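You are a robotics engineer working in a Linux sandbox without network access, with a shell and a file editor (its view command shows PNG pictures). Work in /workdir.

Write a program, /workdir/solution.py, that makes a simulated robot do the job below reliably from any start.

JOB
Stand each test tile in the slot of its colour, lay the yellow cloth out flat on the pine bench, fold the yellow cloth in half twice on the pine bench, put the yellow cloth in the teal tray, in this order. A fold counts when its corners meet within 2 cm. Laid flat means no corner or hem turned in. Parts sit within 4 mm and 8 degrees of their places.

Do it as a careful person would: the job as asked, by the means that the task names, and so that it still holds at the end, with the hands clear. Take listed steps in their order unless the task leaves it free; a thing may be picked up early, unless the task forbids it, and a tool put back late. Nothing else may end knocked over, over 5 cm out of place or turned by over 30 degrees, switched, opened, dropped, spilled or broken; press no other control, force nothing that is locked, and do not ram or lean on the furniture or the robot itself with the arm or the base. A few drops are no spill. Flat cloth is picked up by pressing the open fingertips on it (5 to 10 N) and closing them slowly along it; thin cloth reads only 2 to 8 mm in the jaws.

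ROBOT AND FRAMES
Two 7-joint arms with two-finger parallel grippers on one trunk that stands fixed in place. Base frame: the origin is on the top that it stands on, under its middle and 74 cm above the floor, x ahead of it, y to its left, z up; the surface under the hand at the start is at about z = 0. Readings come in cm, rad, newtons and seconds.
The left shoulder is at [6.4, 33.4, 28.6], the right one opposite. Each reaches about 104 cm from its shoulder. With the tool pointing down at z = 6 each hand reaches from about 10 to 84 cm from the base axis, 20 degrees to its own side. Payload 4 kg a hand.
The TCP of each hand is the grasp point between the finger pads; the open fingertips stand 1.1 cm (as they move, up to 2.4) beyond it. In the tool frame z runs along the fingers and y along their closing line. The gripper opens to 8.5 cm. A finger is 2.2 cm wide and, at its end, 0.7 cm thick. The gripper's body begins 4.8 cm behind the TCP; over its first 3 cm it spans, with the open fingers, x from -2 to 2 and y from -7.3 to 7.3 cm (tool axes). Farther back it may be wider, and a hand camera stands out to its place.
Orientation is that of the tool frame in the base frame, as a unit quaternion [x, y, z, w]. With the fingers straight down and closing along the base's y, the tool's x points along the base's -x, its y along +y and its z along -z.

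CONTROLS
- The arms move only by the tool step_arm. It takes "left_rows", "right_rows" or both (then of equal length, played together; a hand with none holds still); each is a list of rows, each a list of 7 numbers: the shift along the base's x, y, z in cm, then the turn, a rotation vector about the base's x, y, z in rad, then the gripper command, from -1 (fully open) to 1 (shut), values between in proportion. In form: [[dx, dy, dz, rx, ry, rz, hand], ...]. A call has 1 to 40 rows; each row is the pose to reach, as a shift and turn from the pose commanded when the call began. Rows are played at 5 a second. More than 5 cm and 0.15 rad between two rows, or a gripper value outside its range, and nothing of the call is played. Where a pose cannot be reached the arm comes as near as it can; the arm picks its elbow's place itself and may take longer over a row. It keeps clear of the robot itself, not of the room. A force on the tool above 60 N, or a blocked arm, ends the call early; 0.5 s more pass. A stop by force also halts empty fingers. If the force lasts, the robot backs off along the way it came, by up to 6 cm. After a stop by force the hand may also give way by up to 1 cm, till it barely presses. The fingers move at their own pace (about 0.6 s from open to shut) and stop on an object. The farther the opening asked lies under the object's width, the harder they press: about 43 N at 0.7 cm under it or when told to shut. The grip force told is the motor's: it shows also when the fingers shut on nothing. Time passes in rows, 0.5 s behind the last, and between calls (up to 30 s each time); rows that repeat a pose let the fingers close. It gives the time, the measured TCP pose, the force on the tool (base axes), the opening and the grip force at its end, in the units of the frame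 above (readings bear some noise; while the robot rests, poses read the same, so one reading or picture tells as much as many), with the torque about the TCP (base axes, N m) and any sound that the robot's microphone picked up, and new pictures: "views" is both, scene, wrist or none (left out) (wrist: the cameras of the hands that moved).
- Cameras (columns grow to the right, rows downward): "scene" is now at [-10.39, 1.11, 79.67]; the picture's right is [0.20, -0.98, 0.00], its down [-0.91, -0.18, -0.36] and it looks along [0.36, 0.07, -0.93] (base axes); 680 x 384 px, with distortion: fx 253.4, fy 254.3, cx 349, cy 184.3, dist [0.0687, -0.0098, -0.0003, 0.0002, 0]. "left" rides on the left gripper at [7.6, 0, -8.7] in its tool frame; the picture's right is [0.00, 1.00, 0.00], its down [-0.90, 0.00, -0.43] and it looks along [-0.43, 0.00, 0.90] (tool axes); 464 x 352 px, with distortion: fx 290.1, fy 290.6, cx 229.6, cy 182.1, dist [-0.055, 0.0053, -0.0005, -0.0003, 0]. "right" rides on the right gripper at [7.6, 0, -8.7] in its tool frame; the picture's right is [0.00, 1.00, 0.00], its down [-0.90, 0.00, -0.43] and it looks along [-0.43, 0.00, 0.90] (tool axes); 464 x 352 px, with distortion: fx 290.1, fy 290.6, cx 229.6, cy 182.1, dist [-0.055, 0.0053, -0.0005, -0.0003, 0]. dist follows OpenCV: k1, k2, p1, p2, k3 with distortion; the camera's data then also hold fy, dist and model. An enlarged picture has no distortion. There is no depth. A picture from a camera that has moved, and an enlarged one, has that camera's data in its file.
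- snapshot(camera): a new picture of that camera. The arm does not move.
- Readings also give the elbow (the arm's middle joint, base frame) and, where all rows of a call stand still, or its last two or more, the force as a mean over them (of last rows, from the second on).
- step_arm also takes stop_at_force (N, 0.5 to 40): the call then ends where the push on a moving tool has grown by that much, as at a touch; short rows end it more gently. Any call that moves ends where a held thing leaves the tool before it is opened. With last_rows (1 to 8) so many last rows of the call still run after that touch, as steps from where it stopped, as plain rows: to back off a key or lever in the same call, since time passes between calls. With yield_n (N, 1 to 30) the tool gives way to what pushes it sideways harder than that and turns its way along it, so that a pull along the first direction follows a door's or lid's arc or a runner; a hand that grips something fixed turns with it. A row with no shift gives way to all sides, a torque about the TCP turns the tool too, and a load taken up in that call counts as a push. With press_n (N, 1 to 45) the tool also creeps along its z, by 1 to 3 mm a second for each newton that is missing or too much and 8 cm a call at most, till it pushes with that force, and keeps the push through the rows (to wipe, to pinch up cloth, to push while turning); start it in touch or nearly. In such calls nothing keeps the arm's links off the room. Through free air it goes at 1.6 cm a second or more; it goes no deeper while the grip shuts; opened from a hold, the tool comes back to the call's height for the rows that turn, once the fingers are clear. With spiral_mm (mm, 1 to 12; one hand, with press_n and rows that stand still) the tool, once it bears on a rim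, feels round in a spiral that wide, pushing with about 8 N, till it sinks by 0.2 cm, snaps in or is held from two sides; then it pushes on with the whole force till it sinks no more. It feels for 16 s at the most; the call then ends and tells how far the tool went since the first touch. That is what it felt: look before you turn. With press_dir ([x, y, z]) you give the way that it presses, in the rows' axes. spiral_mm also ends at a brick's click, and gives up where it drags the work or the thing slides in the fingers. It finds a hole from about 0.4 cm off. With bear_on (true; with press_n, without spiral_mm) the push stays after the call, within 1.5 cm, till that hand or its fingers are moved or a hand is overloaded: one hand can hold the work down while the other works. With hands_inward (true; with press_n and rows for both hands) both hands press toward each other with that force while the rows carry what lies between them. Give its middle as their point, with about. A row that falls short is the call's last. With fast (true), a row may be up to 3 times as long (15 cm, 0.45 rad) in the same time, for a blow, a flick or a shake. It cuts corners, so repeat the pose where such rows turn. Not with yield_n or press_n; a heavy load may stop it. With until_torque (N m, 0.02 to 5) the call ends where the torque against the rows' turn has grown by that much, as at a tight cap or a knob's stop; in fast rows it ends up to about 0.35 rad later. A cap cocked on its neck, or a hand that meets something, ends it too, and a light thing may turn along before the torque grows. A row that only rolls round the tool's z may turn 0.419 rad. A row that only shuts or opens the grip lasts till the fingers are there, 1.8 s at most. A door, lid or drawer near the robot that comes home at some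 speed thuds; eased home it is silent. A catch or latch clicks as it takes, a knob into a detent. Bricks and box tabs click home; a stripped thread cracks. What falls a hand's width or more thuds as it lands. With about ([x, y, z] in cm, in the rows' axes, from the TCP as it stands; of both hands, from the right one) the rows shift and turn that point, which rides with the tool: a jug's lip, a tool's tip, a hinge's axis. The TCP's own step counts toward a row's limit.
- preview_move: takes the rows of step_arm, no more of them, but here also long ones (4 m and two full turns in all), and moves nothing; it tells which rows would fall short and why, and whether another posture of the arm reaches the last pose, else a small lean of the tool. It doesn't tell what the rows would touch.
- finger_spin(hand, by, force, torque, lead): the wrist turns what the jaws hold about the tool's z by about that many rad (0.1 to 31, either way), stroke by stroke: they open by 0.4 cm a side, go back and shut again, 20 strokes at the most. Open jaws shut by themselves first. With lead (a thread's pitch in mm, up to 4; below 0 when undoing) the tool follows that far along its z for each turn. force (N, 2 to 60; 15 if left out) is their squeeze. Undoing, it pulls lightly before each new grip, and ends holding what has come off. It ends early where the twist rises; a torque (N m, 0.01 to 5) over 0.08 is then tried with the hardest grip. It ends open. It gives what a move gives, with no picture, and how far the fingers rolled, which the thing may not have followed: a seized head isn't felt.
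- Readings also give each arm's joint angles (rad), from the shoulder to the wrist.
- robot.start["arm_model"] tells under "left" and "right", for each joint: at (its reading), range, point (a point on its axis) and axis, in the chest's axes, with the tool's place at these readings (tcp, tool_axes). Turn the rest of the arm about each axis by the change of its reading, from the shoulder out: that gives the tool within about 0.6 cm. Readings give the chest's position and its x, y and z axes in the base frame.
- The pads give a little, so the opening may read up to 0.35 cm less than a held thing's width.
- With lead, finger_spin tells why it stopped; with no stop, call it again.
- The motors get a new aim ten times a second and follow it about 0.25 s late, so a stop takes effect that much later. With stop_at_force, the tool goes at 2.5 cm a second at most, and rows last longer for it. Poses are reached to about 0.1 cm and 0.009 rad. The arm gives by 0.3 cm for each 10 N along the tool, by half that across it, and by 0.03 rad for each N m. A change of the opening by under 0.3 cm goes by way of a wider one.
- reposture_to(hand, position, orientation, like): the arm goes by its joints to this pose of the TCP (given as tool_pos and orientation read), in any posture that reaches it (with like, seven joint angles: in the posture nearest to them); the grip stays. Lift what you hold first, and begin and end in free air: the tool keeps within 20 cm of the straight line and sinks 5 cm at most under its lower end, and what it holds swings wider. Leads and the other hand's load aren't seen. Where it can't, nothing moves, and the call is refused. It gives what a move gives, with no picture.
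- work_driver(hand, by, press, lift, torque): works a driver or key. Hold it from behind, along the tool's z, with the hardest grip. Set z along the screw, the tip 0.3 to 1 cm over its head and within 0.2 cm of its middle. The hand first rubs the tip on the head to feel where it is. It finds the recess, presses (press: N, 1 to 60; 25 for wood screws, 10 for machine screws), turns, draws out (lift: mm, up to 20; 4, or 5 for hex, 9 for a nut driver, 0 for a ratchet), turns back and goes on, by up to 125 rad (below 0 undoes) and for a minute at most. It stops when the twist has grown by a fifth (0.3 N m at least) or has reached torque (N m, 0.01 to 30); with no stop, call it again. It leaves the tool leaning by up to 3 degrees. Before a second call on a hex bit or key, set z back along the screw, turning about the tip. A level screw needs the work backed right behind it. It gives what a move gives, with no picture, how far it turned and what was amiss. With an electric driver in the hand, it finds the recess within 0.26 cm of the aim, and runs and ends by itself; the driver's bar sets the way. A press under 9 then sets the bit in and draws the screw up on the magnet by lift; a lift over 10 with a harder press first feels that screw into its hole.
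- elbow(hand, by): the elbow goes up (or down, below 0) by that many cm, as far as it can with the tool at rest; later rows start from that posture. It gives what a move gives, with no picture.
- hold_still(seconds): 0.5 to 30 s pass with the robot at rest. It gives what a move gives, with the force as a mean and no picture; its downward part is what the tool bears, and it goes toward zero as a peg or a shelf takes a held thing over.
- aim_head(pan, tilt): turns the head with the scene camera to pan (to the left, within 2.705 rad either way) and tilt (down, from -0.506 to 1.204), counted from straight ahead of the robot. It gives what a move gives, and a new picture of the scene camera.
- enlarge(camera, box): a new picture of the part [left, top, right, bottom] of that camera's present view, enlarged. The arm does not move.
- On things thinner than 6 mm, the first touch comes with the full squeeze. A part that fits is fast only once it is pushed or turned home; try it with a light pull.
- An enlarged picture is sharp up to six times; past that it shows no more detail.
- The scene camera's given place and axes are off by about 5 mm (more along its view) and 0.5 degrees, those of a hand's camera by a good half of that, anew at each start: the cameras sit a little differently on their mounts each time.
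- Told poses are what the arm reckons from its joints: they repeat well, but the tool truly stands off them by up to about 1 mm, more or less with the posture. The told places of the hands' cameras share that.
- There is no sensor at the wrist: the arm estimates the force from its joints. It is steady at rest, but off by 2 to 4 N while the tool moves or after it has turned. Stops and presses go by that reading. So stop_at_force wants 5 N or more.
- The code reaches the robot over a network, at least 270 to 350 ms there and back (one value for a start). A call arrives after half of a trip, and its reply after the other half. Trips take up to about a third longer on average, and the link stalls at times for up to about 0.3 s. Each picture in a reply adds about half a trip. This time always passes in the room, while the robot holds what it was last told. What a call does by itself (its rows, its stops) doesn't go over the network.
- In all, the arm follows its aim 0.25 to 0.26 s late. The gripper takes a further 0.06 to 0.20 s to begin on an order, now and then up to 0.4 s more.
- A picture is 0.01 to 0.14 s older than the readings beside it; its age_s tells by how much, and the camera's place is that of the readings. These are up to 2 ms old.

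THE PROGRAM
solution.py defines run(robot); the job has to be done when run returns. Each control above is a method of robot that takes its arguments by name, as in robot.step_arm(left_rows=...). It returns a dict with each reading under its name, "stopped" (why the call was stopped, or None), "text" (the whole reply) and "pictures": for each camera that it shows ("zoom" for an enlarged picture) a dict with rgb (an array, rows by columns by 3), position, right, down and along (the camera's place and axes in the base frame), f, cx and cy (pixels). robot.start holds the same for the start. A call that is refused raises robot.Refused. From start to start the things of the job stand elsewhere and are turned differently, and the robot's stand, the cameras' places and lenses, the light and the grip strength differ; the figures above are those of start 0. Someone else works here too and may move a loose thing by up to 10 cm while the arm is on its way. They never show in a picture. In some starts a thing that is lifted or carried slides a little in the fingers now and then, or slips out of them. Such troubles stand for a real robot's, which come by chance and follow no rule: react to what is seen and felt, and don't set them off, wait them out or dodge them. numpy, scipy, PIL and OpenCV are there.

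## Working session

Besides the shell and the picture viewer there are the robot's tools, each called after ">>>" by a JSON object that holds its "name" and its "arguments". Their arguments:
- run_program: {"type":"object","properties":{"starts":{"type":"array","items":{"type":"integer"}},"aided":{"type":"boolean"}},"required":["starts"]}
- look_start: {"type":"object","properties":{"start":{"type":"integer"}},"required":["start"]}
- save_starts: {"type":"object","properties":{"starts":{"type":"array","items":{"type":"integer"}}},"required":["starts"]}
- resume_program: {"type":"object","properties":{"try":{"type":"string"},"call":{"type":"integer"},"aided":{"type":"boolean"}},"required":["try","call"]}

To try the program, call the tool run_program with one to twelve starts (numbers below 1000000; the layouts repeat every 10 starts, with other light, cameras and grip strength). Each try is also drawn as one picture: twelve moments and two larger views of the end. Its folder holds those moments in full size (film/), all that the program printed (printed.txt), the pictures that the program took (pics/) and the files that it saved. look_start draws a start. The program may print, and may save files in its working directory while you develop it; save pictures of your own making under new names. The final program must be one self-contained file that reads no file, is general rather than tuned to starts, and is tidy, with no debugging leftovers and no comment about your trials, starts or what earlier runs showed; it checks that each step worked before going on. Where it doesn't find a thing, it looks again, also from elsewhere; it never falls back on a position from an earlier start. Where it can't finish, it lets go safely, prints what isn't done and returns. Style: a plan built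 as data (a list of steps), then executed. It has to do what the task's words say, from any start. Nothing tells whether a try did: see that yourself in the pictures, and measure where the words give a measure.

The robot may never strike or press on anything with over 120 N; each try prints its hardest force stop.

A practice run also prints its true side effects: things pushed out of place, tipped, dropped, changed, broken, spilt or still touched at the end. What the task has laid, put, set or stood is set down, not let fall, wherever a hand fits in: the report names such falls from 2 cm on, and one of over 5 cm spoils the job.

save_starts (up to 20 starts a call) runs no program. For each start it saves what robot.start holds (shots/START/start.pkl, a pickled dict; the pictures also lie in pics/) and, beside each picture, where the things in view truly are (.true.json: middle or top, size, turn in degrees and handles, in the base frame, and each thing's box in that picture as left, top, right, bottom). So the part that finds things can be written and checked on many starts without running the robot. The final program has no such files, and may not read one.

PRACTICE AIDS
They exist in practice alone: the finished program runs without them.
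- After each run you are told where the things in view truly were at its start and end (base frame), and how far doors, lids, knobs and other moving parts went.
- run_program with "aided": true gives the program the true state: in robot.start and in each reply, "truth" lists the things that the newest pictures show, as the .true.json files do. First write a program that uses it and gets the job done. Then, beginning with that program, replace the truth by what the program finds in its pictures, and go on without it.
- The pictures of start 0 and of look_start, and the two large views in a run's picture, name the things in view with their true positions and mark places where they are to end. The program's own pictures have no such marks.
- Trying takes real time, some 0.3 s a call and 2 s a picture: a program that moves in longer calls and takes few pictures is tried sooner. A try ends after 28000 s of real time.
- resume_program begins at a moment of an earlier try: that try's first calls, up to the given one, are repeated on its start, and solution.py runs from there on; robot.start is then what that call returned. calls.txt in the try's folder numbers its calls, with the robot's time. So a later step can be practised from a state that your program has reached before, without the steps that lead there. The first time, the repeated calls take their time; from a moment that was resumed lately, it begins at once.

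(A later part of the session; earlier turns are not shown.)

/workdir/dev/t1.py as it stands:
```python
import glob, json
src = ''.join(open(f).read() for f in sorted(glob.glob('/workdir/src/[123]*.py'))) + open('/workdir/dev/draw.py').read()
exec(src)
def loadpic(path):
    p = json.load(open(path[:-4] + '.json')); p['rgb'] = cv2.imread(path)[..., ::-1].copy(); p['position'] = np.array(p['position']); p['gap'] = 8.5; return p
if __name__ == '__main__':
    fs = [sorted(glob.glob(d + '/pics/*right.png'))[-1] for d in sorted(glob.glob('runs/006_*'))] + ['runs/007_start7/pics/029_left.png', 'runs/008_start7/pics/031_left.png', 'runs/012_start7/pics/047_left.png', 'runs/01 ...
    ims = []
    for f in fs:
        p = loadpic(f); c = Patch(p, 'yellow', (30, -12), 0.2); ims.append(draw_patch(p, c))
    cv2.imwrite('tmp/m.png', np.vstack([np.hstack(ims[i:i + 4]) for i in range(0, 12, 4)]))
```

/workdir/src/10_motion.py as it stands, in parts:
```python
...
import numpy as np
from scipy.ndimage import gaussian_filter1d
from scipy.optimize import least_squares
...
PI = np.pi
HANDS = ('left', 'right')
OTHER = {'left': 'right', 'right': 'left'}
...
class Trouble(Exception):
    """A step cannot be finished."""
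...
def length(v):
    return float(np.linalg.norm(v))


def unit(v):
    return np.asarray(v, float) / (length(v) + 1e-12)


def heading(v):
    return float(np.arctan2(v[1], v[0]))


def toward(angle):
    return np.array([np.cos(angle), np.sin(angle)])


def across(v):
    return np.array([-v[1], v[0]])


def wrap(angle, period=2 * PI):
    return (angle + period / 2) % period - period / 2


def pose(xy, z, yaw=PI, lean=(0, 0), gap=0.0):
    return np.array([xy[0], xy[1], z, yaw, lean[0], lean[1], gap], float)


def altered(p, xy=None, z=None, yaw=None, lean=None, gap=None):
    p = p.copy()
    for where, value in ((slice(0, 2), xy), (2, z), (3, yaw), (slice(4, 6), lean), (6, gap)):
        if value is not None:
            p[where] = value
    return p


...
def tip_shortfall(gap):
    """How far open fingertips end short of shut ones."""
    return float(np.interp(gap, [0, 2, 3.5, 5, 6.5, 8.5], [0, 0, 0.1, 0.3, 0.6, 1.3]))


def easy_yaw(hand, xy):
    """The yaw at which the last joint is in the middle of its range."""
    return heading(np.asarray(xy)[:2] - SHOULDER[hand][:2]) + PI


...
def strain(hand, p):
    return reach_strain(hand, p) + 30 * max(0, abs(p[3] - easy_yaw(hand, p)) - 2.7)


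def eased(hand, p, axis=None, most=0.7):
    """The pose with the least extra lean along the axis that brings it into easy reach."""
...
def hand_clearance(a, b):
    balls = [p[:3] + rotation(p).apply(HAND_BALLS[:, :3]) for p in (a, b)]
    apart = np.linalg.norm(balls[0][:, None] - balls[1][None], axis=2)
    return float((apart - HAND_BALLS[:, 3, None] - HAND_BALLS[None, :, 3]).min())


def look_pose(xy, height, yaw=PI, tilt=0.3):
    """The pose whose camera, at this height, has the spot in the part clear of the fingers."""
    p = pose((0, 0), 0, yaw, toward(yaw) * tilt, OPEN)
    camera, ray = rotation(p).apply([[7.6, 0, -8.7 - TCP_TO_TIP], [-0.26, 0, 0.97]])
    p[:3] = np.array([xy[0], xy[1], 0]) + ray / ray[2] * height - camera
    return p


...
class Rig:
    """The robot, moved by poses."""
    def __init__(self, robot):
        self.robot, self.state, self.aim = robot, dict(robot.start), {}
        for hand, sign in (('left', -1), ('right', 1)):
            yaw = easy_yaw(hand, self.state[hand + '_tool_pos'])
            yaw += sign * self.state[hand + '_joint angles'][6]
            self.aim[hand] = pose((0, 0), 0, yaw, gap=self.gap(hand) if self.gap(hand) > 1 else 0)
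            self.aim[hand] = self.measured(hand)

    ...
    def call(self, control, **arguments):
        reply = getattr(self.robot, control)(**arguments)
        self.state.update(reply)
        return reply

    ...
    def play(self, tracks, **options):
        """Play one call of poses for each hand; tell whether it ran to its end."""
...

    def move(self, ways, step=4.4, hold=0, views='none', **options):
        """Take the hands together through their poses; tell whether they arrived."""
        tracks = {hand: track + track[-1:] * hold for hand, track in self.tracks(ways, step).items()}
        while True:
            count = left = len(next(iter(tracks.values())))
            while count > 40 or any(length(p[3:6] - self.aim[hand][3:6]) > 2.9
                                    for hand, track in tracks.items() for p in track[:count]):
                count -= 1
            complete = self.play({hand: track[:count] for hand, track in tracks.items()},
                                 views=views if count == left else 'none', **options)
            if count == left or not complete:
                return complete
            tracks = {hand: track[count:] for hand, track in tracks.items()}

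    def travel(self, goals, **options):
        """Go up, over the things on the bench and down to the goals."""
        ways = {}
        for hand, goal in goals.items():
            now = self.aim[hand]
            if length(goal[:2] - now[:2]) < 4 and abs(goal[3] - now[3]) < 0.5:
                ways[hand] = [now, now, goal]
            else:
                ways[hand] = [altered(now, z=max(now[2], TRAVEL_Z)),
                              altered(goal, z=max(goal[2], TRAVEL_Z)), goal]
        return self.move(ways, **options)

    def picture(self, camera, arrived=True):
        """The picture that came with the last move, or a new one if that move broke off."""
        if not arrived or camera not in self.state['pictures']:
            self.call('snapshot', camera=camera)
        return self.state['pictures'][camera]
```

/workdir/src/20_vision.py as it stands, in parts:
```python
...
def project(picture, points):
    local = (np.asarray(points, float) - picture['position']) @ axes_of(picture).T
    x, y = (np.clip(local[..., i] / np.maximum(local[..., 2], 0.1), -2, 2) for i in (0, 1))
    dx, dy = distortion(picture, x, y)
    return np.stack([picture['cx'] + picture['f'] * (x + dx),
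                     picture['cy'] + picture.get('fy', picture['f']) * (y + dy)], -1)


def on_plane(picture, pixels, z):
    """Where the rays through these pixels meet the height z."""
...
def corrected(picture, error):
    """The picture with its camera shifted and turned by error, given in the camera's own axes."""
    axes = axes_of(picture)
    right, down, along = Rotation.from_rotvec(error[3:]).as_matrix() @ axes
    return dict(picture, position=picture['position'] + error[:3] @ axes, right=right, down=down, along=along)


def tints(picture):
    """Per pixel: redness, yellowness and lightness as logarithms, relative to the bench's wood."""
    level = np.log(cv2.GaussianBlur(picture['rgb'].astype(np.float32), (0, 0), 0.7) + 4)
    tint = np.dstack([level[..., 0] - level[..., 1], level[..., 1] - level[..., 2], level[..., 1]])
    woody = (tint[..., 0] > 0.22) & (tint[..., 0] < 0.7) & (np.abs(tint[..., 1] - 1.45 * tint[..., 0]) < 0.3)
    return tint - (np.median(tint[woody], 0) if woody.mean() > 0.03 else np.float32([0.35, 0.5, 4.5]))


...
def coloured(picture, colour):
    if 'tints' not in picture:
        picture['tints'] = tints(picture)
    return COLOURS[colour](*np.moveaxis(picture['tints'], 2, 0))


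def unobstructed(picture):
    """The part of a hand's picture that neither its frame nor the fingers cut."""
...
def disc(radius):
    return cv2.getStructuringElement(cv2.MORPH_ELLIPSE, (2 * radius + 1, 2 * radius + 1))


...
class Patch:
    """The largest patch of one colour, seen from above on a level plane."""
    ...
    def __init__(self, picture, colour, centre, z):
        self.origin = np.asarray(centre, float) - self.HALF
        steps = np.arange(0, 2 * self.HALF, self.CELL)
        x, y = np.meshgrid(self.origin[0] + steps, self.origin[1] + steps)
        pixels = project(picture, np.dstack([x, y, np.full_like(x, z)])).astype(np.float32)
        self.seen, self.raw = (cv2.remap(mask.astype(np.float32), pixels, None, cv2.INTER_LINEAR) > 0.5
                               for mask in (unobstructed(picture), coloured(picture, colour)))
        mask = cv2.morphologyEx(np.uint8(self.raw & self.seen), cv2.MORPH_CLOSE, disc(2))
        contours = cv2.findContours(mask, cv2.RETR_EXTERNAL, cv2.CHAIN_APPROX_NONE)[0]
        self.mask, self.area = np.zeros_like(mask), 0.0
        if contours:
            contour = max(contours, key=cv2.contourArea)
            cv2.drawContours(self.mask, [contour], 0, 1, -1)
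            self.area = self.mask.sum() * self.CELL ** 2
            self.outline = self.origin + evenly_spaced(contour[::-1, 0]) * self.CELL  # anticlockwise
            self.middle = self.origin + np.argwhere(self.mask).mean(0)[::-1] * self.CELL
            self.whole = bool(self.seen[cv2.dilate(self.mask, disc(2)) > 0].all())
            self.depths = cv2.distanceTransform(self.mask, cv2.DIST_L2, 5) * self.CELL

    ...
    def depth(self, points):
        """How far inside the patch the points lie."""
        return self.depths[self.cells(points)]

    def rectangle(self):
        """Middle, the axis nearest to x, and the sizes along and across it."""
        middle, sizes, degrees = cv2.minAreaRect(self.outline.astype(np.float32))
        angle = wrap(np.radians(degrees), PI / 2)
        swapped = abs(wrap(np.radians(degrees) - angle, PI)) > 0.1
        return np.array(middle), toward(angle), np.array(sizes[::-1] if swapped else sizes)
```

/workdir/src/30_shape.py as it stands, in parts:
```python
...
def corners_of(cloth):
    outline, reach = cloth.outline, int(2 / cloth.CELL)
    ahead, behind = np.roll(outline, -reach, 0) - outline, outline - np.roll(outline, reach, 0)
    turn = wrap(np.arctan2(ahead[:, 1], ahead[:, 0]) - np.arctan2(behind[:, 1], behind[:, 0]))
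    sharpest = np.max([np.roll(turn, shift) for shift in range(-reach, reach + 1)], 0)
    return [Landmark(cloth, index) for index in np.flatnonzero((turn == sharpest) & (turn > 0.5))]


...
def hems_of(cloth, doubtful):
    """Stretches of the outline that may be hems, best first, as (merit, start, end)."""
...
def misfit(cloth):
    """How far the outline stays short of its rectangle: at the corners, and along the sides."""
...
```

View /workdir/tmp/m.png

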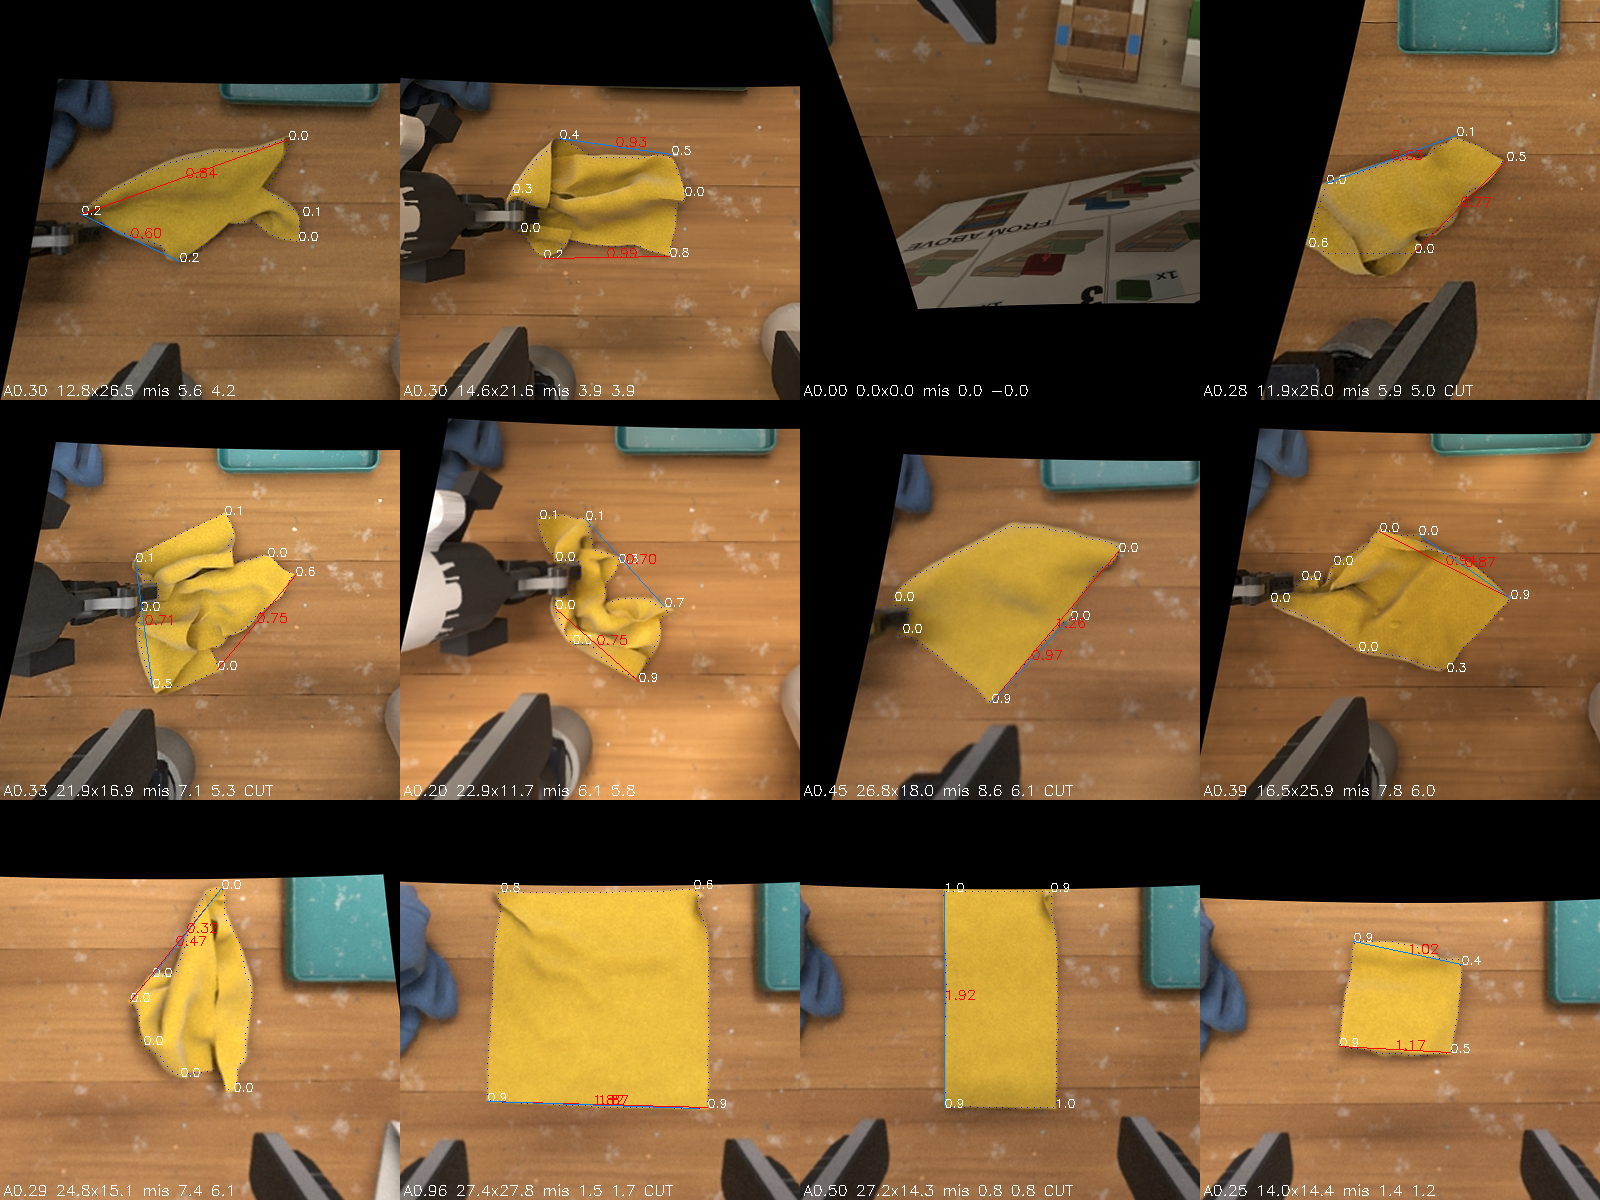

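```bash
cd /workdir && python3 - <<'EOF'
s=open('src/10_motion.py').read()
old=s[s.index("    def move(self, ways"):s.index("    def travel(")]
new='''    def move(self, ways, step=4.4, hold=0, views='none', despite_loss=False, **options):
        """Take the hands together through their poses; tell whether they arrived."""
        tracks = {hand: track + track[-1:] * hold for hand, track in self.tracks(ways, step).items()}
        while True:
            count = total = len(next(iter(tracks.values())))
            while count > 40 or any(length(p[3:6] - self.aim[hand][3:6]) > 2.9
                                    for hand, track in tracks.items() for p in track[:count]):
                count -= 1
            complete = self.play({hand: track[:count] for hand, track in tracks.items()},
                                 views=views if count == total else 'none', **options)
            if despite_loss and 'left the tool' in (self.state['stopped'] or ''):
                passed = min(range(count), key=lambda i: sum(length(track[i][:3] - self.aim[hand][:3])
                                                             for hand, track in tracks.items()))
                rest = {hand: track[min(passed + 1, total - 1):] for hand, track in tracks.items()}
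                return self.move(rest, views=views, **options)
            if count == total or not complete:
                return complete
            tracks = {hand: track[count:] for hand, track in tracks.items()}

'''
s=s.replace(old,new)
old=s[s.index("    def picture(self"):]
new='''    def picture(self, camera):
        """The picture that came with the last call, or else a new one."""
        if camera not in (self.state.get('pictures') or {}):
            self.call('snapshot', camera=camera)
        picture = dict(self.state['pictures'][camera])
        picture['position'] = np.array(picture['position'], float)
        if camera in HANDS:
            picture['gap'] = self.gap(camera)
        return corrected(picture, self.camera_error) if camera == 'right' else picture

    def look(self, spot, height, yaws=None, also=None):
        """A picture of the spot from the right hand, while the left hand goes to also."""
        now = self.aim['right'][3]
        views = [look_pose(spot, height, yaw, tilt) for yaw in yaws or np.arange(2, 7) * PI / 4
                 for tilt in np.arange(0.3, -0.35, -0.1)]
        view = min(views, key=lambda p: strain('right', p) + 0.3 * abs(p[3] - now)
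                   - 3 * p[4:6] @ toward(p[3]))
        goals = {'right': eased('right', view)}
        if also is not None:
            goals['left'] = also
        self.travel(goals, hold=2, views='wrist')
        return self.picture('right')


'''
s=s.replace(old,new)
s=s.replace("        self.robot, self.state, self.aim = robot, dict(robot.start), {}\n","        self.robot, self.state, self.aim = robot, dict(robot.start), {}\n        self.camera_error = np.zeros(6)\n")
s=s.replace("        self.state.update(reply)\n","        self.state.update({'pictures': {}, **reply})\n")
open('src/10_motion.py','w').write(s)
s=open('src/20_vision.py').read()
s=s.replace('''        return np.array(middle), toward(angle), np.array(sizes[::-1] if swapped else sizes)
''','''        return np.array(middle), toward(angle), np.array(sizes[::-1] if swapped else sizes)

    def unmoved(self, picture, slack):
        """Whether a new picture shows the patch's outline within slack of where it was."""
        new, rim = Patch(picture, self.colour, self.origin + self.HALF, self.z), disc(int(slack / self.CELL))
        near = cv2.dilate(self.mask, disc(int(8 / self.CELL))) > 0
        gone = (cv2.erode(self.mask, rim) > 0) & new.seen & (cv2.dilate(np.uint8(new.raw), disc(2)) == 0)
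        come = (cv2.dilate(self.mask, rim) == 0) & near & (new.mask > 0)
        return (gone.sum() + come.sum()) * self.CELL ** 2 < 5


def blobs(picture, colour, least):
    """The pixels of each patch of a colour that has at least so many, largest first."""
    mask = cv2.morphologyEx(np.uint8(coloured(picture, colour)), cv2.MORPH_OPEN, disc(1))
    count, labels, stats, _ = cv2.connectedComponentsWithStats(mask)
    order = sorted(range(1, count), key=lambda i: -stats[i, cv2.CC_STAT_AREA])
    return [np.argwhere(labels == i)[:, ::-1] for i in order if stats[i, cv2.CC_STAT_AREA] >= least]


def glimpse(picture, colour, z):
    """Roughly where the largest patch of a colour within the arms' reach lies, or None."""
    spots = [on_plane(picture, pixels.mean(0), z) for pixels in blobs(picture, colour, 25)]
    return next((spot for spot in spots if 8 < spot[0] < 65 and abs(spot[1]) < 110), None)
''')
s=s.replace("        self.origin = np.asarray(centre, float) - self.HALF\n","        self.colour, self.z, self.origin = colour, z, np.asarray(centre, float) - self.HALF\n")
open('src/20_vision.py','w').write(s)
EOF
cat > src/50_job.py <<'EOF'
# ---------------------------------------------------------------- the bench

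WORK_X, SURVEY_HEIGHT, HOVER_Z = 40.5, 54, 8.0
TRAY_HALF, TRAY_RIM_Z, TRAY_FLOOR_Z, LANE = 9.5, 2.5, 0.4, 40
THINGS = {'cloth': ('yellow', 0.2, 60), 'tray': ('teal', TRAY_RIM_Z, 120)}


class Job:
    """The robot and what it has learnt about the bench."""

    def __init__(self, robot):
        self.rig = Rig(robot)
        scene = self.rig.picture('scene')
        self.last_seen = {thing: glimpse(scene, colour, z) for thing, (colour, z, _) in THINGS.items()}
        self.rest = self.place = self.tray_home = None
        self.creases = []

    def aside(self, hand, y):
        """A pose in which the hand leaves the bench round y to the other one."""
        side = 1 if hand == 'left' else -1
        p = pose((WORK_X + 2, y + side * 32), 22, self.rig.aim[hand][3], gap=4)
        easy = easy_yaw(hand, p)
        return eased(hand, altered(p, yaw=np.clip(p[3], easy - 1.6, easy + 1.6)))

    def find(self, thing, yaws=None):
        """Look at a thing from above, and along the bench if it is not where it was last seen."""
        colour, z, least = THINGS[thing]
        spots = [self.last_seen[thing]] * (self.last_seen[thing] is not None)
        spots += [np.array([WORK_X - 5, y]) for y in (-25, 5, -55)]
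        for spot in spots:
            for height in (SURVEY_HEIGHT, SURVEY_HEIGHT, SURVEY_HEIGHT + 6):
                spot = np.array([np.clip(spot[0], 30, 46), spot[1]])
                picture = self.rig.look(spot, height, yaws, self.aside('left', spot[1]))
                patch = Patch(picture, colour, spot, z)
                if patch.area < least:
                    break
                spot = self.last_seen[thing] = patch.middle
                if patch.whole:
                    patch.picture = picture
                    return patch
        raise Trouble(f'the {thing} is not to be seen')

    def hover(self, grips, patch, slack):
        """Bring the hands over their grips; tell whether the thing still lies as it was seen."""
        goals = {hand: altered(grip, z=HOVER_Z + patch.z) for hand, grip in grips.items()}
        for hand in set(HANDS) - set(grips):
            goals[hand] = self.aside(hand, grips[OTHER[hand]][1])
        return (self.rig.travel(goals, hold=1, views='wrist')
                and all(patch.unmoved(self.rig.picture(hand), slack) for hand in grips))

    def let_go(self, hands, gap=4.0):
        aims = {hand: altered(self.rig.aim[hand], gap=max(gap, self.rig.aim[hand][6])) for hand in hands}
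        self.rig.move({hand: [p, p, p, altered(p, z=max(p[2], HOVER_Z + 2))] for hand, p in aims.items()})


def slide_tray(job, tray, goal):
    """Take the tray by its rim and slide it until its middle is at the goal."""
    rig = job.rig
    for _ in range(4):
        middle, axis, _ = tray.rectangle()
        if length(goal - middle) < 2:
            return
        grip = pose(middle - across(axis) * (TRAY_HALF - 0.2), 1.0, heading(axis) + PI, gap=3.4)
        if job.hover({'right': grip}, tray, 2.0) and rig.move({'right': grip}, step=2.5):
            rig.move({'right': altered(grip, gap=0)}, hold=2)
            if rig.gap('right') > 0.1:
                end = altered(grip, xy=grip[:2] + goal - middle, gap=0)
                arrived = rig.move({'right': end}, step=2.2)
                job.last_seen['tray'] = middle + rig.aim['right'][:2] - grip[:2]
                if arrived and rig.gap('right') > 0.1:
                    return job.let_go(['right'], 2.5)
        job.let_go(['right'], 2.5)
        tray = job.find('tray')
    raise Trouble('the tray does not slide')


def make_room(job):
    """Slide the tray to the right until the cloth has room beside it."""
    tray = job.find('tray', [PI])
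    home = tray.rectangle()[0]
    others = Patch(tray.picture, 'foreign', tray.origin + tray.HALF, 1.0)
    taken = cv2.morphologyEx(np.uint8(others.raw & others.seen), cv2.MORPH_OPEN, disc(4))
    taken[cv2.dilate(tray.mask, disc(12)) > 0] = 0
    taken = others.origin + np.argwhere(taken)[:, ::-1] * others.CELL
    taken = taken[np.abs(taken[:, 0] - WORK_X) < SIDE / 2]
    if job.rest is not None:
        taken = np.vstack([taken, job.rest.footprint(2.5)])
    high = taken[taken[:, 1] > home[1], 1].min(initial=home[1] + LANE - TRAY_HALF)
    low = taken[taken[:, 1] < home[1], 1].max(initial=-np.inf)
    parked = min(home[1], max(high - LANE - TRAY_HALF, low + TRAY_HALF + 1.5))
    job.place, job.tray_home = np.array([WORK_X, (high + parked + TRAY_HALF) / 2]), home
    slide_tray(job, tray, np.array([home[0], parked]))


def return_tray(job):
    slide_tray(job, job.find('tray'), job.tray_home)


EOF
cat > src/60_cloth.py <<'EOF'
# ---------------------------------------------------------------- spreading the cloth

HEM_GAP, HEM_INSET, HEM_DEPTH, RELEASE_Z = 3.4, 1.7, 2.3, 2.5
SPAN = SIDE - 2 * HEM_INSET - 0.3


def holds(rig, hands):
    return all(rig.gap(hand) > 0.1 for hand in hands)


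def pinch(job, grips, force=7, steps=4):
    """Press the open fingertips on the cloth, close them along it and raise the ridge a little."""
    rig = job.rig
    low = {hand: altered(p, z=p[2] + 0.7 - tip_shortfall(p[6]) + length(p[4:6])) for hand, p in grips.items()}
    if rig.move(low, step=2.5):
        shares = np.r_[np.ones(6), np.linspace(1, 0, steps + 1)]
        rig.play({hand: [altered(p, gap=p[6] * share) for share in shares] for hand, p in low.items()}, press_n=force)
        rig.move({hand: [altered(rig.aim[hand], z=rig.aim[hand][2] + rise, gap=0) for rise in (0.05, 0.1, 0.15, 0.6, 2)]
                  for hand in grips})
        if holds(rig, grips):
            return True
    job.let_go(grips)
    return False


def carry(rig, stations, step=4.0, **options):
    """Move the holding hands through stations, each a pose for every one of them."""
    return rig.move({hand: [eased(hand, station[hand]) for station in stations] for hand in stations[0]},
                    step=step, despite_loss=True, **options)


def release(rig, hands, way):
    """Open the fingers while they move on, so that the held ridge drops forward."""
    now = {hand: rig.aim[hand] for hand in hands}
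    rig.move({hand: [altered(p, xy=p[:2] + way * on, z=p[2] + up, gap=4.5)
                     for on, up in ((0.1, 0), (0.4, 0), (0.8, 0.1), (1.5, 0.5), (2.5, 5))] for hand, p in now.items()})


def grip_options(hand, xy, along, gap, lean=(0, 0)):
    """Poses that close across the direction along, as (cost, pose); they may lean along it only."""
    options = []
    for half_turns in range(-2, 4):
        p = pose(xy, 0, heading(along) + half_turns * PI, lean, gap)
        if abs(p[3] - easy_yaw(hand, xy)) < PI:
            p = eased(hand, p, along, 0.4)
            options.append((strain(hand, p) + 2 * length(p[4:6]), p))
    return options


def footing(cloth, spot, closing, gap):
    """The place nearest to the spot at which both fingertips stand on the cloth, or None."""
    shifts = np.array(sorted(itertools.product(np.arange(-2.4, 2.5, 0.2), repeat=2), key=length))
    tips = [closing * side * gap / 2 + across(closing) * end * 0.6 for side in (1, -1) for end in (1, -1)]
    good = np.all([cloth.depth(spot + shifts + tip) > 0.55 for tip in tips], 0)
    return spot + shifts[good.argmax()] if good.any() else None


def plan_hem(job, cloth, start, end):
    """The best way to hold a hem with both hands: (cost, grips, yaws to lay it with, way along x)."""
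    holds_at = []
    for mark, along, inward in ((start, start.forward, across(start.forward)), (end, end.backward, -across(end.backward))):
        holds_at.append((footing(cloth, mark.at + HEM_INSET * along + HEM_DEPTH * inward, inward, HEM_GAP), along))
    if any(spot is None for spot, _ in holds_at):
        return None
    plans, splay = [], np.interp(length(holds_at[0][0] - holds_at[1][0]), [9, 14], [0.22, 0])
    for way in (1, -1):
        turn = wrap(way * PI / 2 - heading(end.at - start.at))
        if abs(turn) > 1.9:
            continue
        choices = [grip_options(hand, spot, along, HEM_GAP, -along * splay)
                   for hand, (spot, along) in zip(HANDS, holds_at[::-way])]
        for pair in itertools.product(*choices):
            grips, yaws = dict(zip(HANDS, (p for _, p in pair))), {}
            cost = sum(cost for cost, _ in pair) + 0.3 * abs(turn) + 2 * max(0, 0.5 - hand_clearance(*grips.values()))
            ends = []
            for side, hand in zip((1, -1), HANDS):
                yaws[hand] = grips[hand][3] + turn + wrap(PI / 2 - grips[hand][3] - turn, PI)
                ends.append(pose(job.place + [0, side * length(holds_at[0][0] - holds_at[1][0]) / 2], 0, yaws[hand]))
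                cost += strain(hand, eased(hand, ends[-1])) + 0.1 * abs(grips[hand][3] - job.rig.aim[hand][3])
            plans.append((cost + max(0, -hand_clearance(*ends)), grips, yaws, way))
    return min(plans, key=lambda plan: plan[0], default=None)


def lay_by_hem(job, grips, yaws, way):
    """Lift the held hem, draw it taut and lay the cloth down by dragging it along x."""
    rig, (x, y) = job.rig, job.place
    held = {hand: rig.aim[hand].copy() for hand in HANDS}
    chord, centre = held['left'][:2] - held['right'][:2], (held['left'][:2] + held['right'][:2]) / 2
    span = length(chord)

    def station(on, z, lean):
        splay = np.interp(span, [9, 14], [0.22, 0])
        return {hand: pose((x + way * on, y + side * span / 2), z, yaws[hand], (way * lean, side * splay))
                for side, hand in zip((1, -1), HANDS)}

    hang, stations = station(-10, 29, 0.3), [{hand: altered(p, z=10) for hand, p in held.items()}]
    for share in (1 / 3, 2 / 3, 1):
        half = toward(heading(chord) + share * wrap(PI / 2 - heading(chord))) * span / 2
        middle = centre + share * (np.array([x - way * 10, y]) - centre)
        stations.append({hand: altered(held[hand] + share * (hang[hand] - held[hand]), middle + side * half, 17 + 12 * share)
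                         for side, hand in zip((1, -1), HANDS)})
    carry(rig, stations)
    if span < SPAN - 0.5 and holds(rig, HANDS):
        span = SPAN
        if not carry(rig, [station(-10, 29, 0.3)], step=0.5, stop_at_force=6):
            span = abs(rig.aim['left'][1] - rig.aim['right'][1]) - 0.8
    reach = SIDE / 2 - HEM_DEPTH - HEM_GAP / 2
    carry(rig, [station(-17, 27.5, 0.45), station(-15, 22, 0.45), station(-7, 14, 0.35), station(3, 6, 0.15),
                station(reach - 3, RELEASE_Z + 0.3, 0), station(reach, RELEASE_Z, 0)], step=2.2)
    release(rig, HANDS, np.array([way, 0]))
    return [rig.aim[hand][:2] for hand in HANDS]


def plan_heap(job, cloth, attempt):
    """A one-handed grip: well inside the heap, and on every other attempt at its best corner."""
    corners = sorted(corners_of(cloth), key=lambda corner: -corner.trueness)
    if attempt % 2 and corners:
        spot = corners[0].at + 3.5 * unit(corners[0].forward + corners[0].backward)
    else:
        spot = cloth.origin + np.array(np.unravel_index(cloth.depths.argmax(), cloth.depths.shape))[::-1] * cloth.CELL
    plans = []
    for hand, angle in itertools.product(HANDS, np.arange(4) * PI / 4):
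        place = footing(cloth, spot, across(toward(angle)), 4.0)
        for cost, p in grip_options(hand, place, toward(angle), 4.0) if place is not None else []:
            plans.append((cost + length(place - spot) + 0.5 * abs(p[3] - easy_yaw(hand, job.place)), {hand: p}))
    if not plans:
        raise Trouble('there is no place on the cloth for the fingertips')
    return min(plans, key=lambda plan: plan[0])[1]


def lay_by_point(job, hand):
    """Let the cloth hang from one hand and drag it toward the robot, so that corners trail."""
    rig, (x, y) = job.rig, job.place
    held = rig.aim[hand].copy()
    path = [(-5, 30, 0.0), (8, 38, 0.3), (15, 38, 0.4), (11, 29, 0.4), (3, 18, 0.3), (-7, 7, 0.1), (-18, RELEASE_Z, 0)]
    stations = [{hand: pose((x + on, y), z, held[3], (-lean, 0))} for on, z, lean in path]
    carry(rig, [{hand: altered(held, z=18)}] + stations[:3])
    carry(rig, stations[3:], step=2.8)
    release(rig, [hand], np.array([-1, 0]))
    return [rig.aim[hand][:2]]


def lies_flat(cloth, slack=0.0):
    corner, side = misfit(cloth)
    return np.abs(cloth.rectangle()[2] - SIDE).max() < 0.9 + slack and corner < 1.1 + slack and side < 0.9 + slack


def spread_cloth(job):
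    job.creases, doubtful, heaves = [], [], 0
    for attempt in range(14):
        cloth = job.find('cloth')
        if lies_flat(cloth, 0.05 * attempt):
            return cloth
        plans = [(plan[0] - 4 * merit, *plan[1:]) for merit, start, end in hems_of(cloth, doubtful)[:5]
                 if merit > (0.5 if doubtful else 1.1) and (plan := plan_hem(job, cloth, start, end)) and plan[0] < 6]
        if plans:
            _, grips, yaws, way = min(plans, key=lambda plan: plan[0])
        else:
            grips, heaves = plan_heap(job, cloth, heaves), heaves + 1
        if not job.hover(grips, cloth, 1.2 if cloth.area > 0.6 * SIDE ** 2 else 3.0):
            continue
        if pinch(job, grips):
            doubtful = lay_by_hem(job, grips, yaws, way) if plans else lay_by_point(job, *grips)
            job.last_seen['cloth'] = job.place
        else:
            doubtful += [grip[:2] for grip in grips.values()]
    raise Trouble('the cloth does not come to lie flat')


# ---------------------------------------------------------------- folding and stowing

FOLD2_GAP, FOLD2_FORCE, FOLD2_STEPS, FOLD2_INSET = 7.0, 10, 6, 2.4


def lay_by_crease(rig, hands, way, drop, shift, floor=0.0):
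    """Lift a held crease until the cloth hangs, then drag it down to end shifted from the grip."""
    held = {hand: rig.aim[hand].copy() for hand in hands}

    def station(on, z):
        return {hand: altered(p, xy=p[:2] + shift + way * on, z=floor + z) for hand, p in held.items()}

    back = -drop - 3
    carry(rig, [{hand: altered(p, z=drop * 0.7) for hand, p in held.items()},
                {hand: altered(p, z=drop + floor + 4) for hand, p in held.items()}, station(back, drop + 4)], step=2.5, hold=2)
    carry(rig, [station(back + 0.5, drop + 1.5), station(back + drop * 0.45, drop * 0.65),
                station(back + drop * 0.85, drop * 0.28), station(0, 1.0)], step=1.5)
    kept = holds(rig, hands)
    release(rig, hands, way)
    return kept


def first_crease(cloth):
    """Grips at the middles of the near and the far hem, and the way to lay the fold."""
    middle, axis, sizes = cloth.rectangle()
    grips = {hand: eased(hand, pose(middle + side * axis * (sizes[0] / 2 - 1.9), 0, heading(axis) + PI, gap=4.5), axis, 0.3)
             for side, hand in zip((-1, 1), HANDS)}
    return grips, across(axis), 7, 4


def second_crease(cloth):
    """Grips across the strip; the hand at its open side stands upright to gather both layers."""
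    middle, axis, sizes = cloth.rectangle()
    side, half = across(axis), sizes[1] / 2
    grips = {'left': pose(middle + side * (half - 1.8), 0, heading(axis) + 1.5 * PI, side * 0.35, FOLD2_GAP),
             'right': pose(middle - side * (half - FOLD2_INSET), 0, heading(axis) + 0.5 * PI, gap=FOLD2_GAP)}
    return grips, axis, FOLD2_FORCE, FOLD2_STEPS


def has_shape(cloth, sizes):
    spare = cloth.rectangle()[2] - sizes
    return spare.max() < 1.3 and spare.min() > -2.2 and misfit(cloth)[0] < 2.6


def fold_once(job, cloth, crease, before, after):
    """Fold the cloth by lifting its middle line; give it as it then lies, or None if it is askew."""
    for _ in range(4):
        if not has_shape(cloth, before):
            return None
        grips, way, force, steps = crease(cloth)
        if job.hover(grips, cloth, 1.0) and pinch(job, grips, force, steps):
            gap = grips['right'][6]
            shift = job.place - cloth.middle + way * (SIDE / 4 - gap / 2)
            kept = lay_by_crease(job.rig, HANDS, way, SIDE / 2 - gap / 2, shift)
            job.last_seen['cloth'] = job.place
            cloth = job.find('cloth')
            return cloth if kept and has_shape(cloth, after) else None
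        cloth = job.find('cloth')
    return None


EOF
```

```text
(no output)
```

```bash
cd /workdir && cat > src/40_parts.py <<'EOF'
# ---------------------------------------------------------------- the rest and the tiles

TILE_COLOURS = ('green', 'red', 'cream', 'blue')
TILE_WIDTH, TILE_THICKNESS, BOARD_Z, REST_Z = 6.0, 1.6, 0.9, 3.7
MARK_AREA, MARKS_APART, SLOT_PITCH, REST_SIZE = 2.9, 8.25, 4.6, np.array([19.6, 9.6])


def marks_in(picture):
    """The patches that have the size of a slot's colour mark, as (colour, pixel, place)."""
    marks, clear = [], unobstructed(picture)
    for colour in TILE_COLOURS:
        for pixels in blobs(picture, colour, 12):
            points = on_plane(picture, pixels, REST_Z).astype(np.float32)
            narrow, wide = sorted(cv2.minAreaRect(points)[1])
            if 0.75 < narrow < 1.6 and 1.75 < wide < 2.7 and clear[pixels[:, 1], pixels[:, 0]].all():
                marks.append((colour, project(picture, np.r_[points.mean(0), REST_Z]), points.mean(0)))
    return marks


class Rest:
    """The slotted rest: its middle, the heading of its row of slots and their colours in order."""

    def __init__(self, middle, angle, order):
        self.middle, self.angle, self.order = np.asarray(middle, float), angle, order

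    def slot(self, colour):
        return self.middle + toward(self.angle) * SLOT_PITCH * (self.order.index(colour) - 1.5)

    def mark(self, colour, side):
        return self.slot(colour) + across(toward(self.angle)) * side * MARKS_APART / 2

    def footprint(self, margin):
        axis = toward(self.angle)
        signs = np.array(list(itertools.product((1, -1), repeat=2)))
        return self.middle + (signs * (REST_SIZE / 2 + margin)) @ np.array([axis, across(axis)])

    def matches(self, marks, within):
        return [(colour, side, pixel, place) for colour, pixel, place in marks for side in (1, -1)
                if length(place - self.mark(colour, side)) < within]

    def fitted(self, matches):
        def errors(v):
            rest = Rest(v[:2], v[2], self.order)
            return np.concatenate([rest.mark(colour, side) - place for colour, side, _, place in matches])

        v = least_squares(errors, np.r_[self.middle, self.angle], loss='soft_l1', f_scale=0.05).x
        return Rest(v[:2], v[2], self.order)


def rest_in(picture, order=None):
    """The rest that most marks in the picture agree on, with those marks; None if too few do."""
    marks, best = marks_in(picture), (None, [])
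    for (colour, _, a), (other, _, b) in itertools.permutations(marks, 2):
        if colour == other and abs(length(b - a) - MARKS_APART) < 0.7:
            angle = heading(across(b - a))
            for colours in [order] if order else itertools.permutations(TILE_COLOURS):
                rest = Rest((a + b) / 2 - toward(angle) * SLOT_PITCH * (colours.index(colour) - 1.5), angle, colours)
                best = max(best, (rest, rest.matches(marks, 0.8)), key=lambda found: len(found[1]))
    rest, matches = best
    enough = len(matches) >= 4 and (order or len({match[0] for match in matches}) >= 3)
    return (rest.fitted(matches), matches) if enough else None


def camera_error(views, rest):
    """How the camera sits off its told place, from views (picture, matched marks) of one rest."""
    def errors(v):
        found = Rest(v[6:8], v[8], rest.order)
        misses = [project(corrected(picture, v[:6]), [np.r_[found.mark(colour, side), REST_Z] for colour, side, _, _ in matches])
                  - [match[2] for match in matches] for picture, matches in views]
        return np.r_[np.concatenate(misses).ravel() / 0.6, v[:3] / 0.25, v[3:6] / 0.004]

    fit = least_squares(errors, np.r_[np.zeros(6), rest.middle, rest.angle], loss='soft_l1', x_scale='jac')
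    return fit.x[:6] if np.median(np.abs(fit.fun[:-6])) < 1.5 and length(fit.x[:3]) < 1.2 else None


class Tile:
    """A tile as a box: the middle and heading of its top face, that face's height and its depth."""

    def __init__(self, middle, angle, top, standing):
        self.middle, self.angle, self.top, self.standing = np.asarray(middle, float), angle, top, standing
        self.depth, self.height = (TILE_THICKNESS, TILE_WIDTH) if standing else (TILE_WIDTH, TILE_THICKNESS)

    def points(self, shares, z):
        axis = toward(self.angle)
        xy = self.middle + (np.asarray(shares) * [TILE_WIDTH / 2, self.depth / 2]) @ np.array([axis, across(axis)])
        return np.c_[xy, np.full(len(xy), z)]

    def silhouette(self, picture):
        square = [(1, 1), (1, -1), (-1, -1), (-1, 1)]
        box = np.vstack([self.points(square, z) for z in (self.top, self.top - self.height)])
        pixels = project(picture, box)
        return pixels[cv2.convexHull(pixels.astype(np.float32), returnPoints=False)[:, 0]]


def fit_tile(picture, pixels, top, standing):
    """The box whose top face lies within a patch that lies within its silhouette, and the misfit."""
    mask = np.zeros(picture['rgb'].shape[:2], np.uint8)
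    mask[pixels[:, 1], pixels[:, 0]] = 1
    edge = max(cv2.findContours(mask, cv2.RETR_EXTERNAL, cv2.CHAIN_APPROX_NONE)[0], key=len)[:, 0]
    cv2.drawContours(mask, [edge], 0, 1, -1)
    outside = cv2.distanceTransform(np.uint8((mask == 0) & unobstructed(picture)), cv2.DIST_L2, 5)
    edge = edge[np.linspace(0, len(edge) - 1, 60).astype(int)].astype(float)
    run = np.linspace(-1, 1, 9)
    rim = np.array([(a, b) for a in run for b in run if max(abs(a), abs(b)) == 1])

    def errors(v):
        tile = Tile(v[:2], v[2], top, standing)
        face, hull = project(picture, tile.points(rim, top)), tile.silhouette(picture)
        sides = np.roll(hull, -1, 0) - hull
        normals = np.c_[sides[:, 1], -sides[:, 0]] / np.linalg.norm(sides, axis=1)[:, None]
        beyond = ((edge[:, None] - hull) * normals).sum(2).max(1) + 1
        return np.r_[map_coordinates(outside, face.T[::-1], order=1, mode='nearest'), np.maximum(beyond, 0)]

    points = on_plane(picture, pixels, top)
    guesses = [np.r_[spot, angle] for angle in np.arange(12) * PI / 12
               for spot in (points.mean(0), on_plane(picture, pixels.mean(0), top - (2 if standing else 0.5)))]
    guesses.sort(key=lambda v: np.abs(errors(v)).sum())
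    fits = [least_squares(errors, v, loss='soft_l1', x_scale=[1, 1, 0.3], max_nfev=25) for v in guesses[:3]]
    fit = min(fits, key=lambda fit: fit.cost)
    scale = length(picture['position'] - np.r_[fit.x[:2], top]) / picture['f']
    return Tile(fit.x[:2], fit.x[2], top, standing), float(np.sqrt(np.mean(fit.fun ** 2)) * scale)


def tile_in(picture, colour, tops, near=None):
    """The tile of this colour that fits the picture best, its top at one of the heights, or None."""
    found = []
    for pixels in blobs(picture, colour, 60)[:6]:
        points = on_plane(picture, pixels, max(tops)).astype(np.float32)
        if not 4.5 < max(cv2.minAreaRect(points)[1]) < 16 or near is not None and length(points.mean(0) - near) > 18:
            continue
        found += [fit_tile(picture, pixels, top, top > TILE_WIDTH - 0.5) for top in tops]
    tile, misfit = min(found, key=lambda fit: fit[1], default=(None, np.inf))
    return tile if misfit < 0.25 else None


EOF
sed -i 's/from scipy.ndimage import gaussian_filter1d/from scipy.ndimage import gaussian_filter1d, map_coordinates/' src/10_motion.py
cat > dev/t2.py <<'EOF'
import glob, json, time, sys
src = ''.join(open(f).read() for f in sorted(glob.glob('/workdir/src/[1234]*.py')))
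exec(src)
def loadpic(path, gap=8.5):
    p = json.load(open(path[:-4] + '.json')); p['rgb'] = cv2.imread(path)[..., ::-1].copy(); p['position'] = np.array(p['position']); p['gap'] = gap; return p
PAL = {'green': (0, 255, 0), 'red': (0, 0, 255), 'cream': (255, 255, 255), 'blue': (255, 0, 0)}
def masks(p):
    im = (p['rgb'][..., ::-1] * 0.5).astype(np.uint8)
    for c in PAL: im[coloured(p, c)] = PAL[c]
    return im
if __name__ == '__main__':
    P = [loadpic(f) for f in sorted(glob.glob('runs/003_start0/pics/00[1479]_right.png'))]
    views = []
    for p in P:
        r = rest_in(p)
        print(r and (r[0].middle.round(2), np.degrees(r[0].angle).round(1), r[0].order, len(r[1])))
        if r: r = rest_in(p, r[0].order if not views else order); order = r[0].order; views.append((p, r[1])); rest = r[0]
    err = camera_error(views, rest); print(err)
    ims = []
    for p in P:
        q = corrected(p, err); r = rest_in(q); print('rest', r and (r[0].middle.round(2), np.degrees(r[0].angle).round(1)))
        im = p['rgb'][..., ::-1].copy()
        for c in TILE_COLOURS:
            t0 = time.time(); t = tile_in(q, c, [6.9, 2.5])
            if t: print('  ', c, t.middle.round(2), np.degrees(t.angle % PI).round(1), t.top, '%.2fs' % (time.time() - t0)); cv2.polylines(im, [t.silhouette(q).round().astype(np.int32)], True, (0, 255, 255), 1)
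        ims.append(np.vstack([im, masks(p)]))
    cv2.imwrite('tmp/m.png', np.hstack(ims))
    t = tints(P[1]); 
    for n, (x, y) in dict(creamtop=(60, 80), creamside=(115, 70), board=(150, 120), board2=(110, 30), rest=(250, 95), creammark=(298, 117), redmark=(214, 178), redmark2=(302, 165), greenmark=(222, 219), bluemark=(194, 77), stain=(378, 180), floor=(230, 310)).items(): print(n, t[y, x].round(2))
EOF
python3 dev/t2.py
```

```text
(array([ 43.12, -63.26]), np.float64(8.6), ('cream', 'red', 'green', 'blue'), 4)
(array([ 38.62, -63.84]), np.float64(8.9), ('blue', 'cream', 'red', 'green'), 8)
(array([ 38.72, -63.82]), np.float64(-171.0), ('green', 'red', 'cream', 'blue'), 8)
(array([ 38.77, -63.66]), np.float64(8.8), ('blue', 'cream', 'red', 'green'), 7)
[-0.09422326 -0.00993789  0.10221707  0.00481936 -0.00526022 -0.00282562]
rest (array([ 43.35, -63.13]), np.float64(8.5))
   green [ 38.04 -76.94] 96.9 6.9 0.18s
   red [ 49.01 -75.27] 99.8 6.9 0.17s
   cream [ 32.53 -77.92] 99.1 6.9 0.25s
   blue [ 43.63 -76.12] 95.3 6.9 0.16s
rest (array([ 38.77, -63.79]), np.float64(8.8))
   green [ 38.   -77.04] 97.9 6.9 0.24s
   red [ 49.08 -75.47] 98.6 6.9 0.23s
   cream [ 32.44 -77.92] 98.8 6.9 0.36s
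   blue [ 43.86 -76.48] 102.3 6.9 0.26s
rest (array([ 38.81, -63.79]), np.float64(-171.2))
   green [ 38.05 -77.14] 99.5 6.9 0.25s
   cream [ 32.49 -77.94] 99.1 6.9 0.21s
   blue [ 43.63 -76.22] 96.3 6.9 0.13s
rest (array([ 38.8 , -63.78]), np.float64(8.7))
   green [ 38.03 -76.91] 99.6 6.9 0.16s
   red [ 49.04 -75.54] 94.6 6.9 0.16s
   cream [ 17.68 -69.04] 105.0 6.9 0.24s
   blue [ 43.95 -76.88] 105.7 6.9 0.30s
creamtop [-0.26 -0.29  0.61]
creamside [-0.17 -0.14  0.18]
board [-0.16 -0.11  0.1 ]
board2 [-0.15 -0.11 -0.  ]
rest [-0.11 -0.21  0.04]
creammark [-0.26 -0.31  0.63]
redmark [ 0.27 -0.4  -0.13]
redmark2 [ 0.43 -0.35 -0.3 ]
greenmark [-0.63  0.    0.29]
bluemark [-0.75 -0.75  0.13]
stain [-0.   -0.   -0.05]
floor [-0.29 -0.4   0.37]<string>:581: RuntimeWarning: invalid value encountered in divide
```

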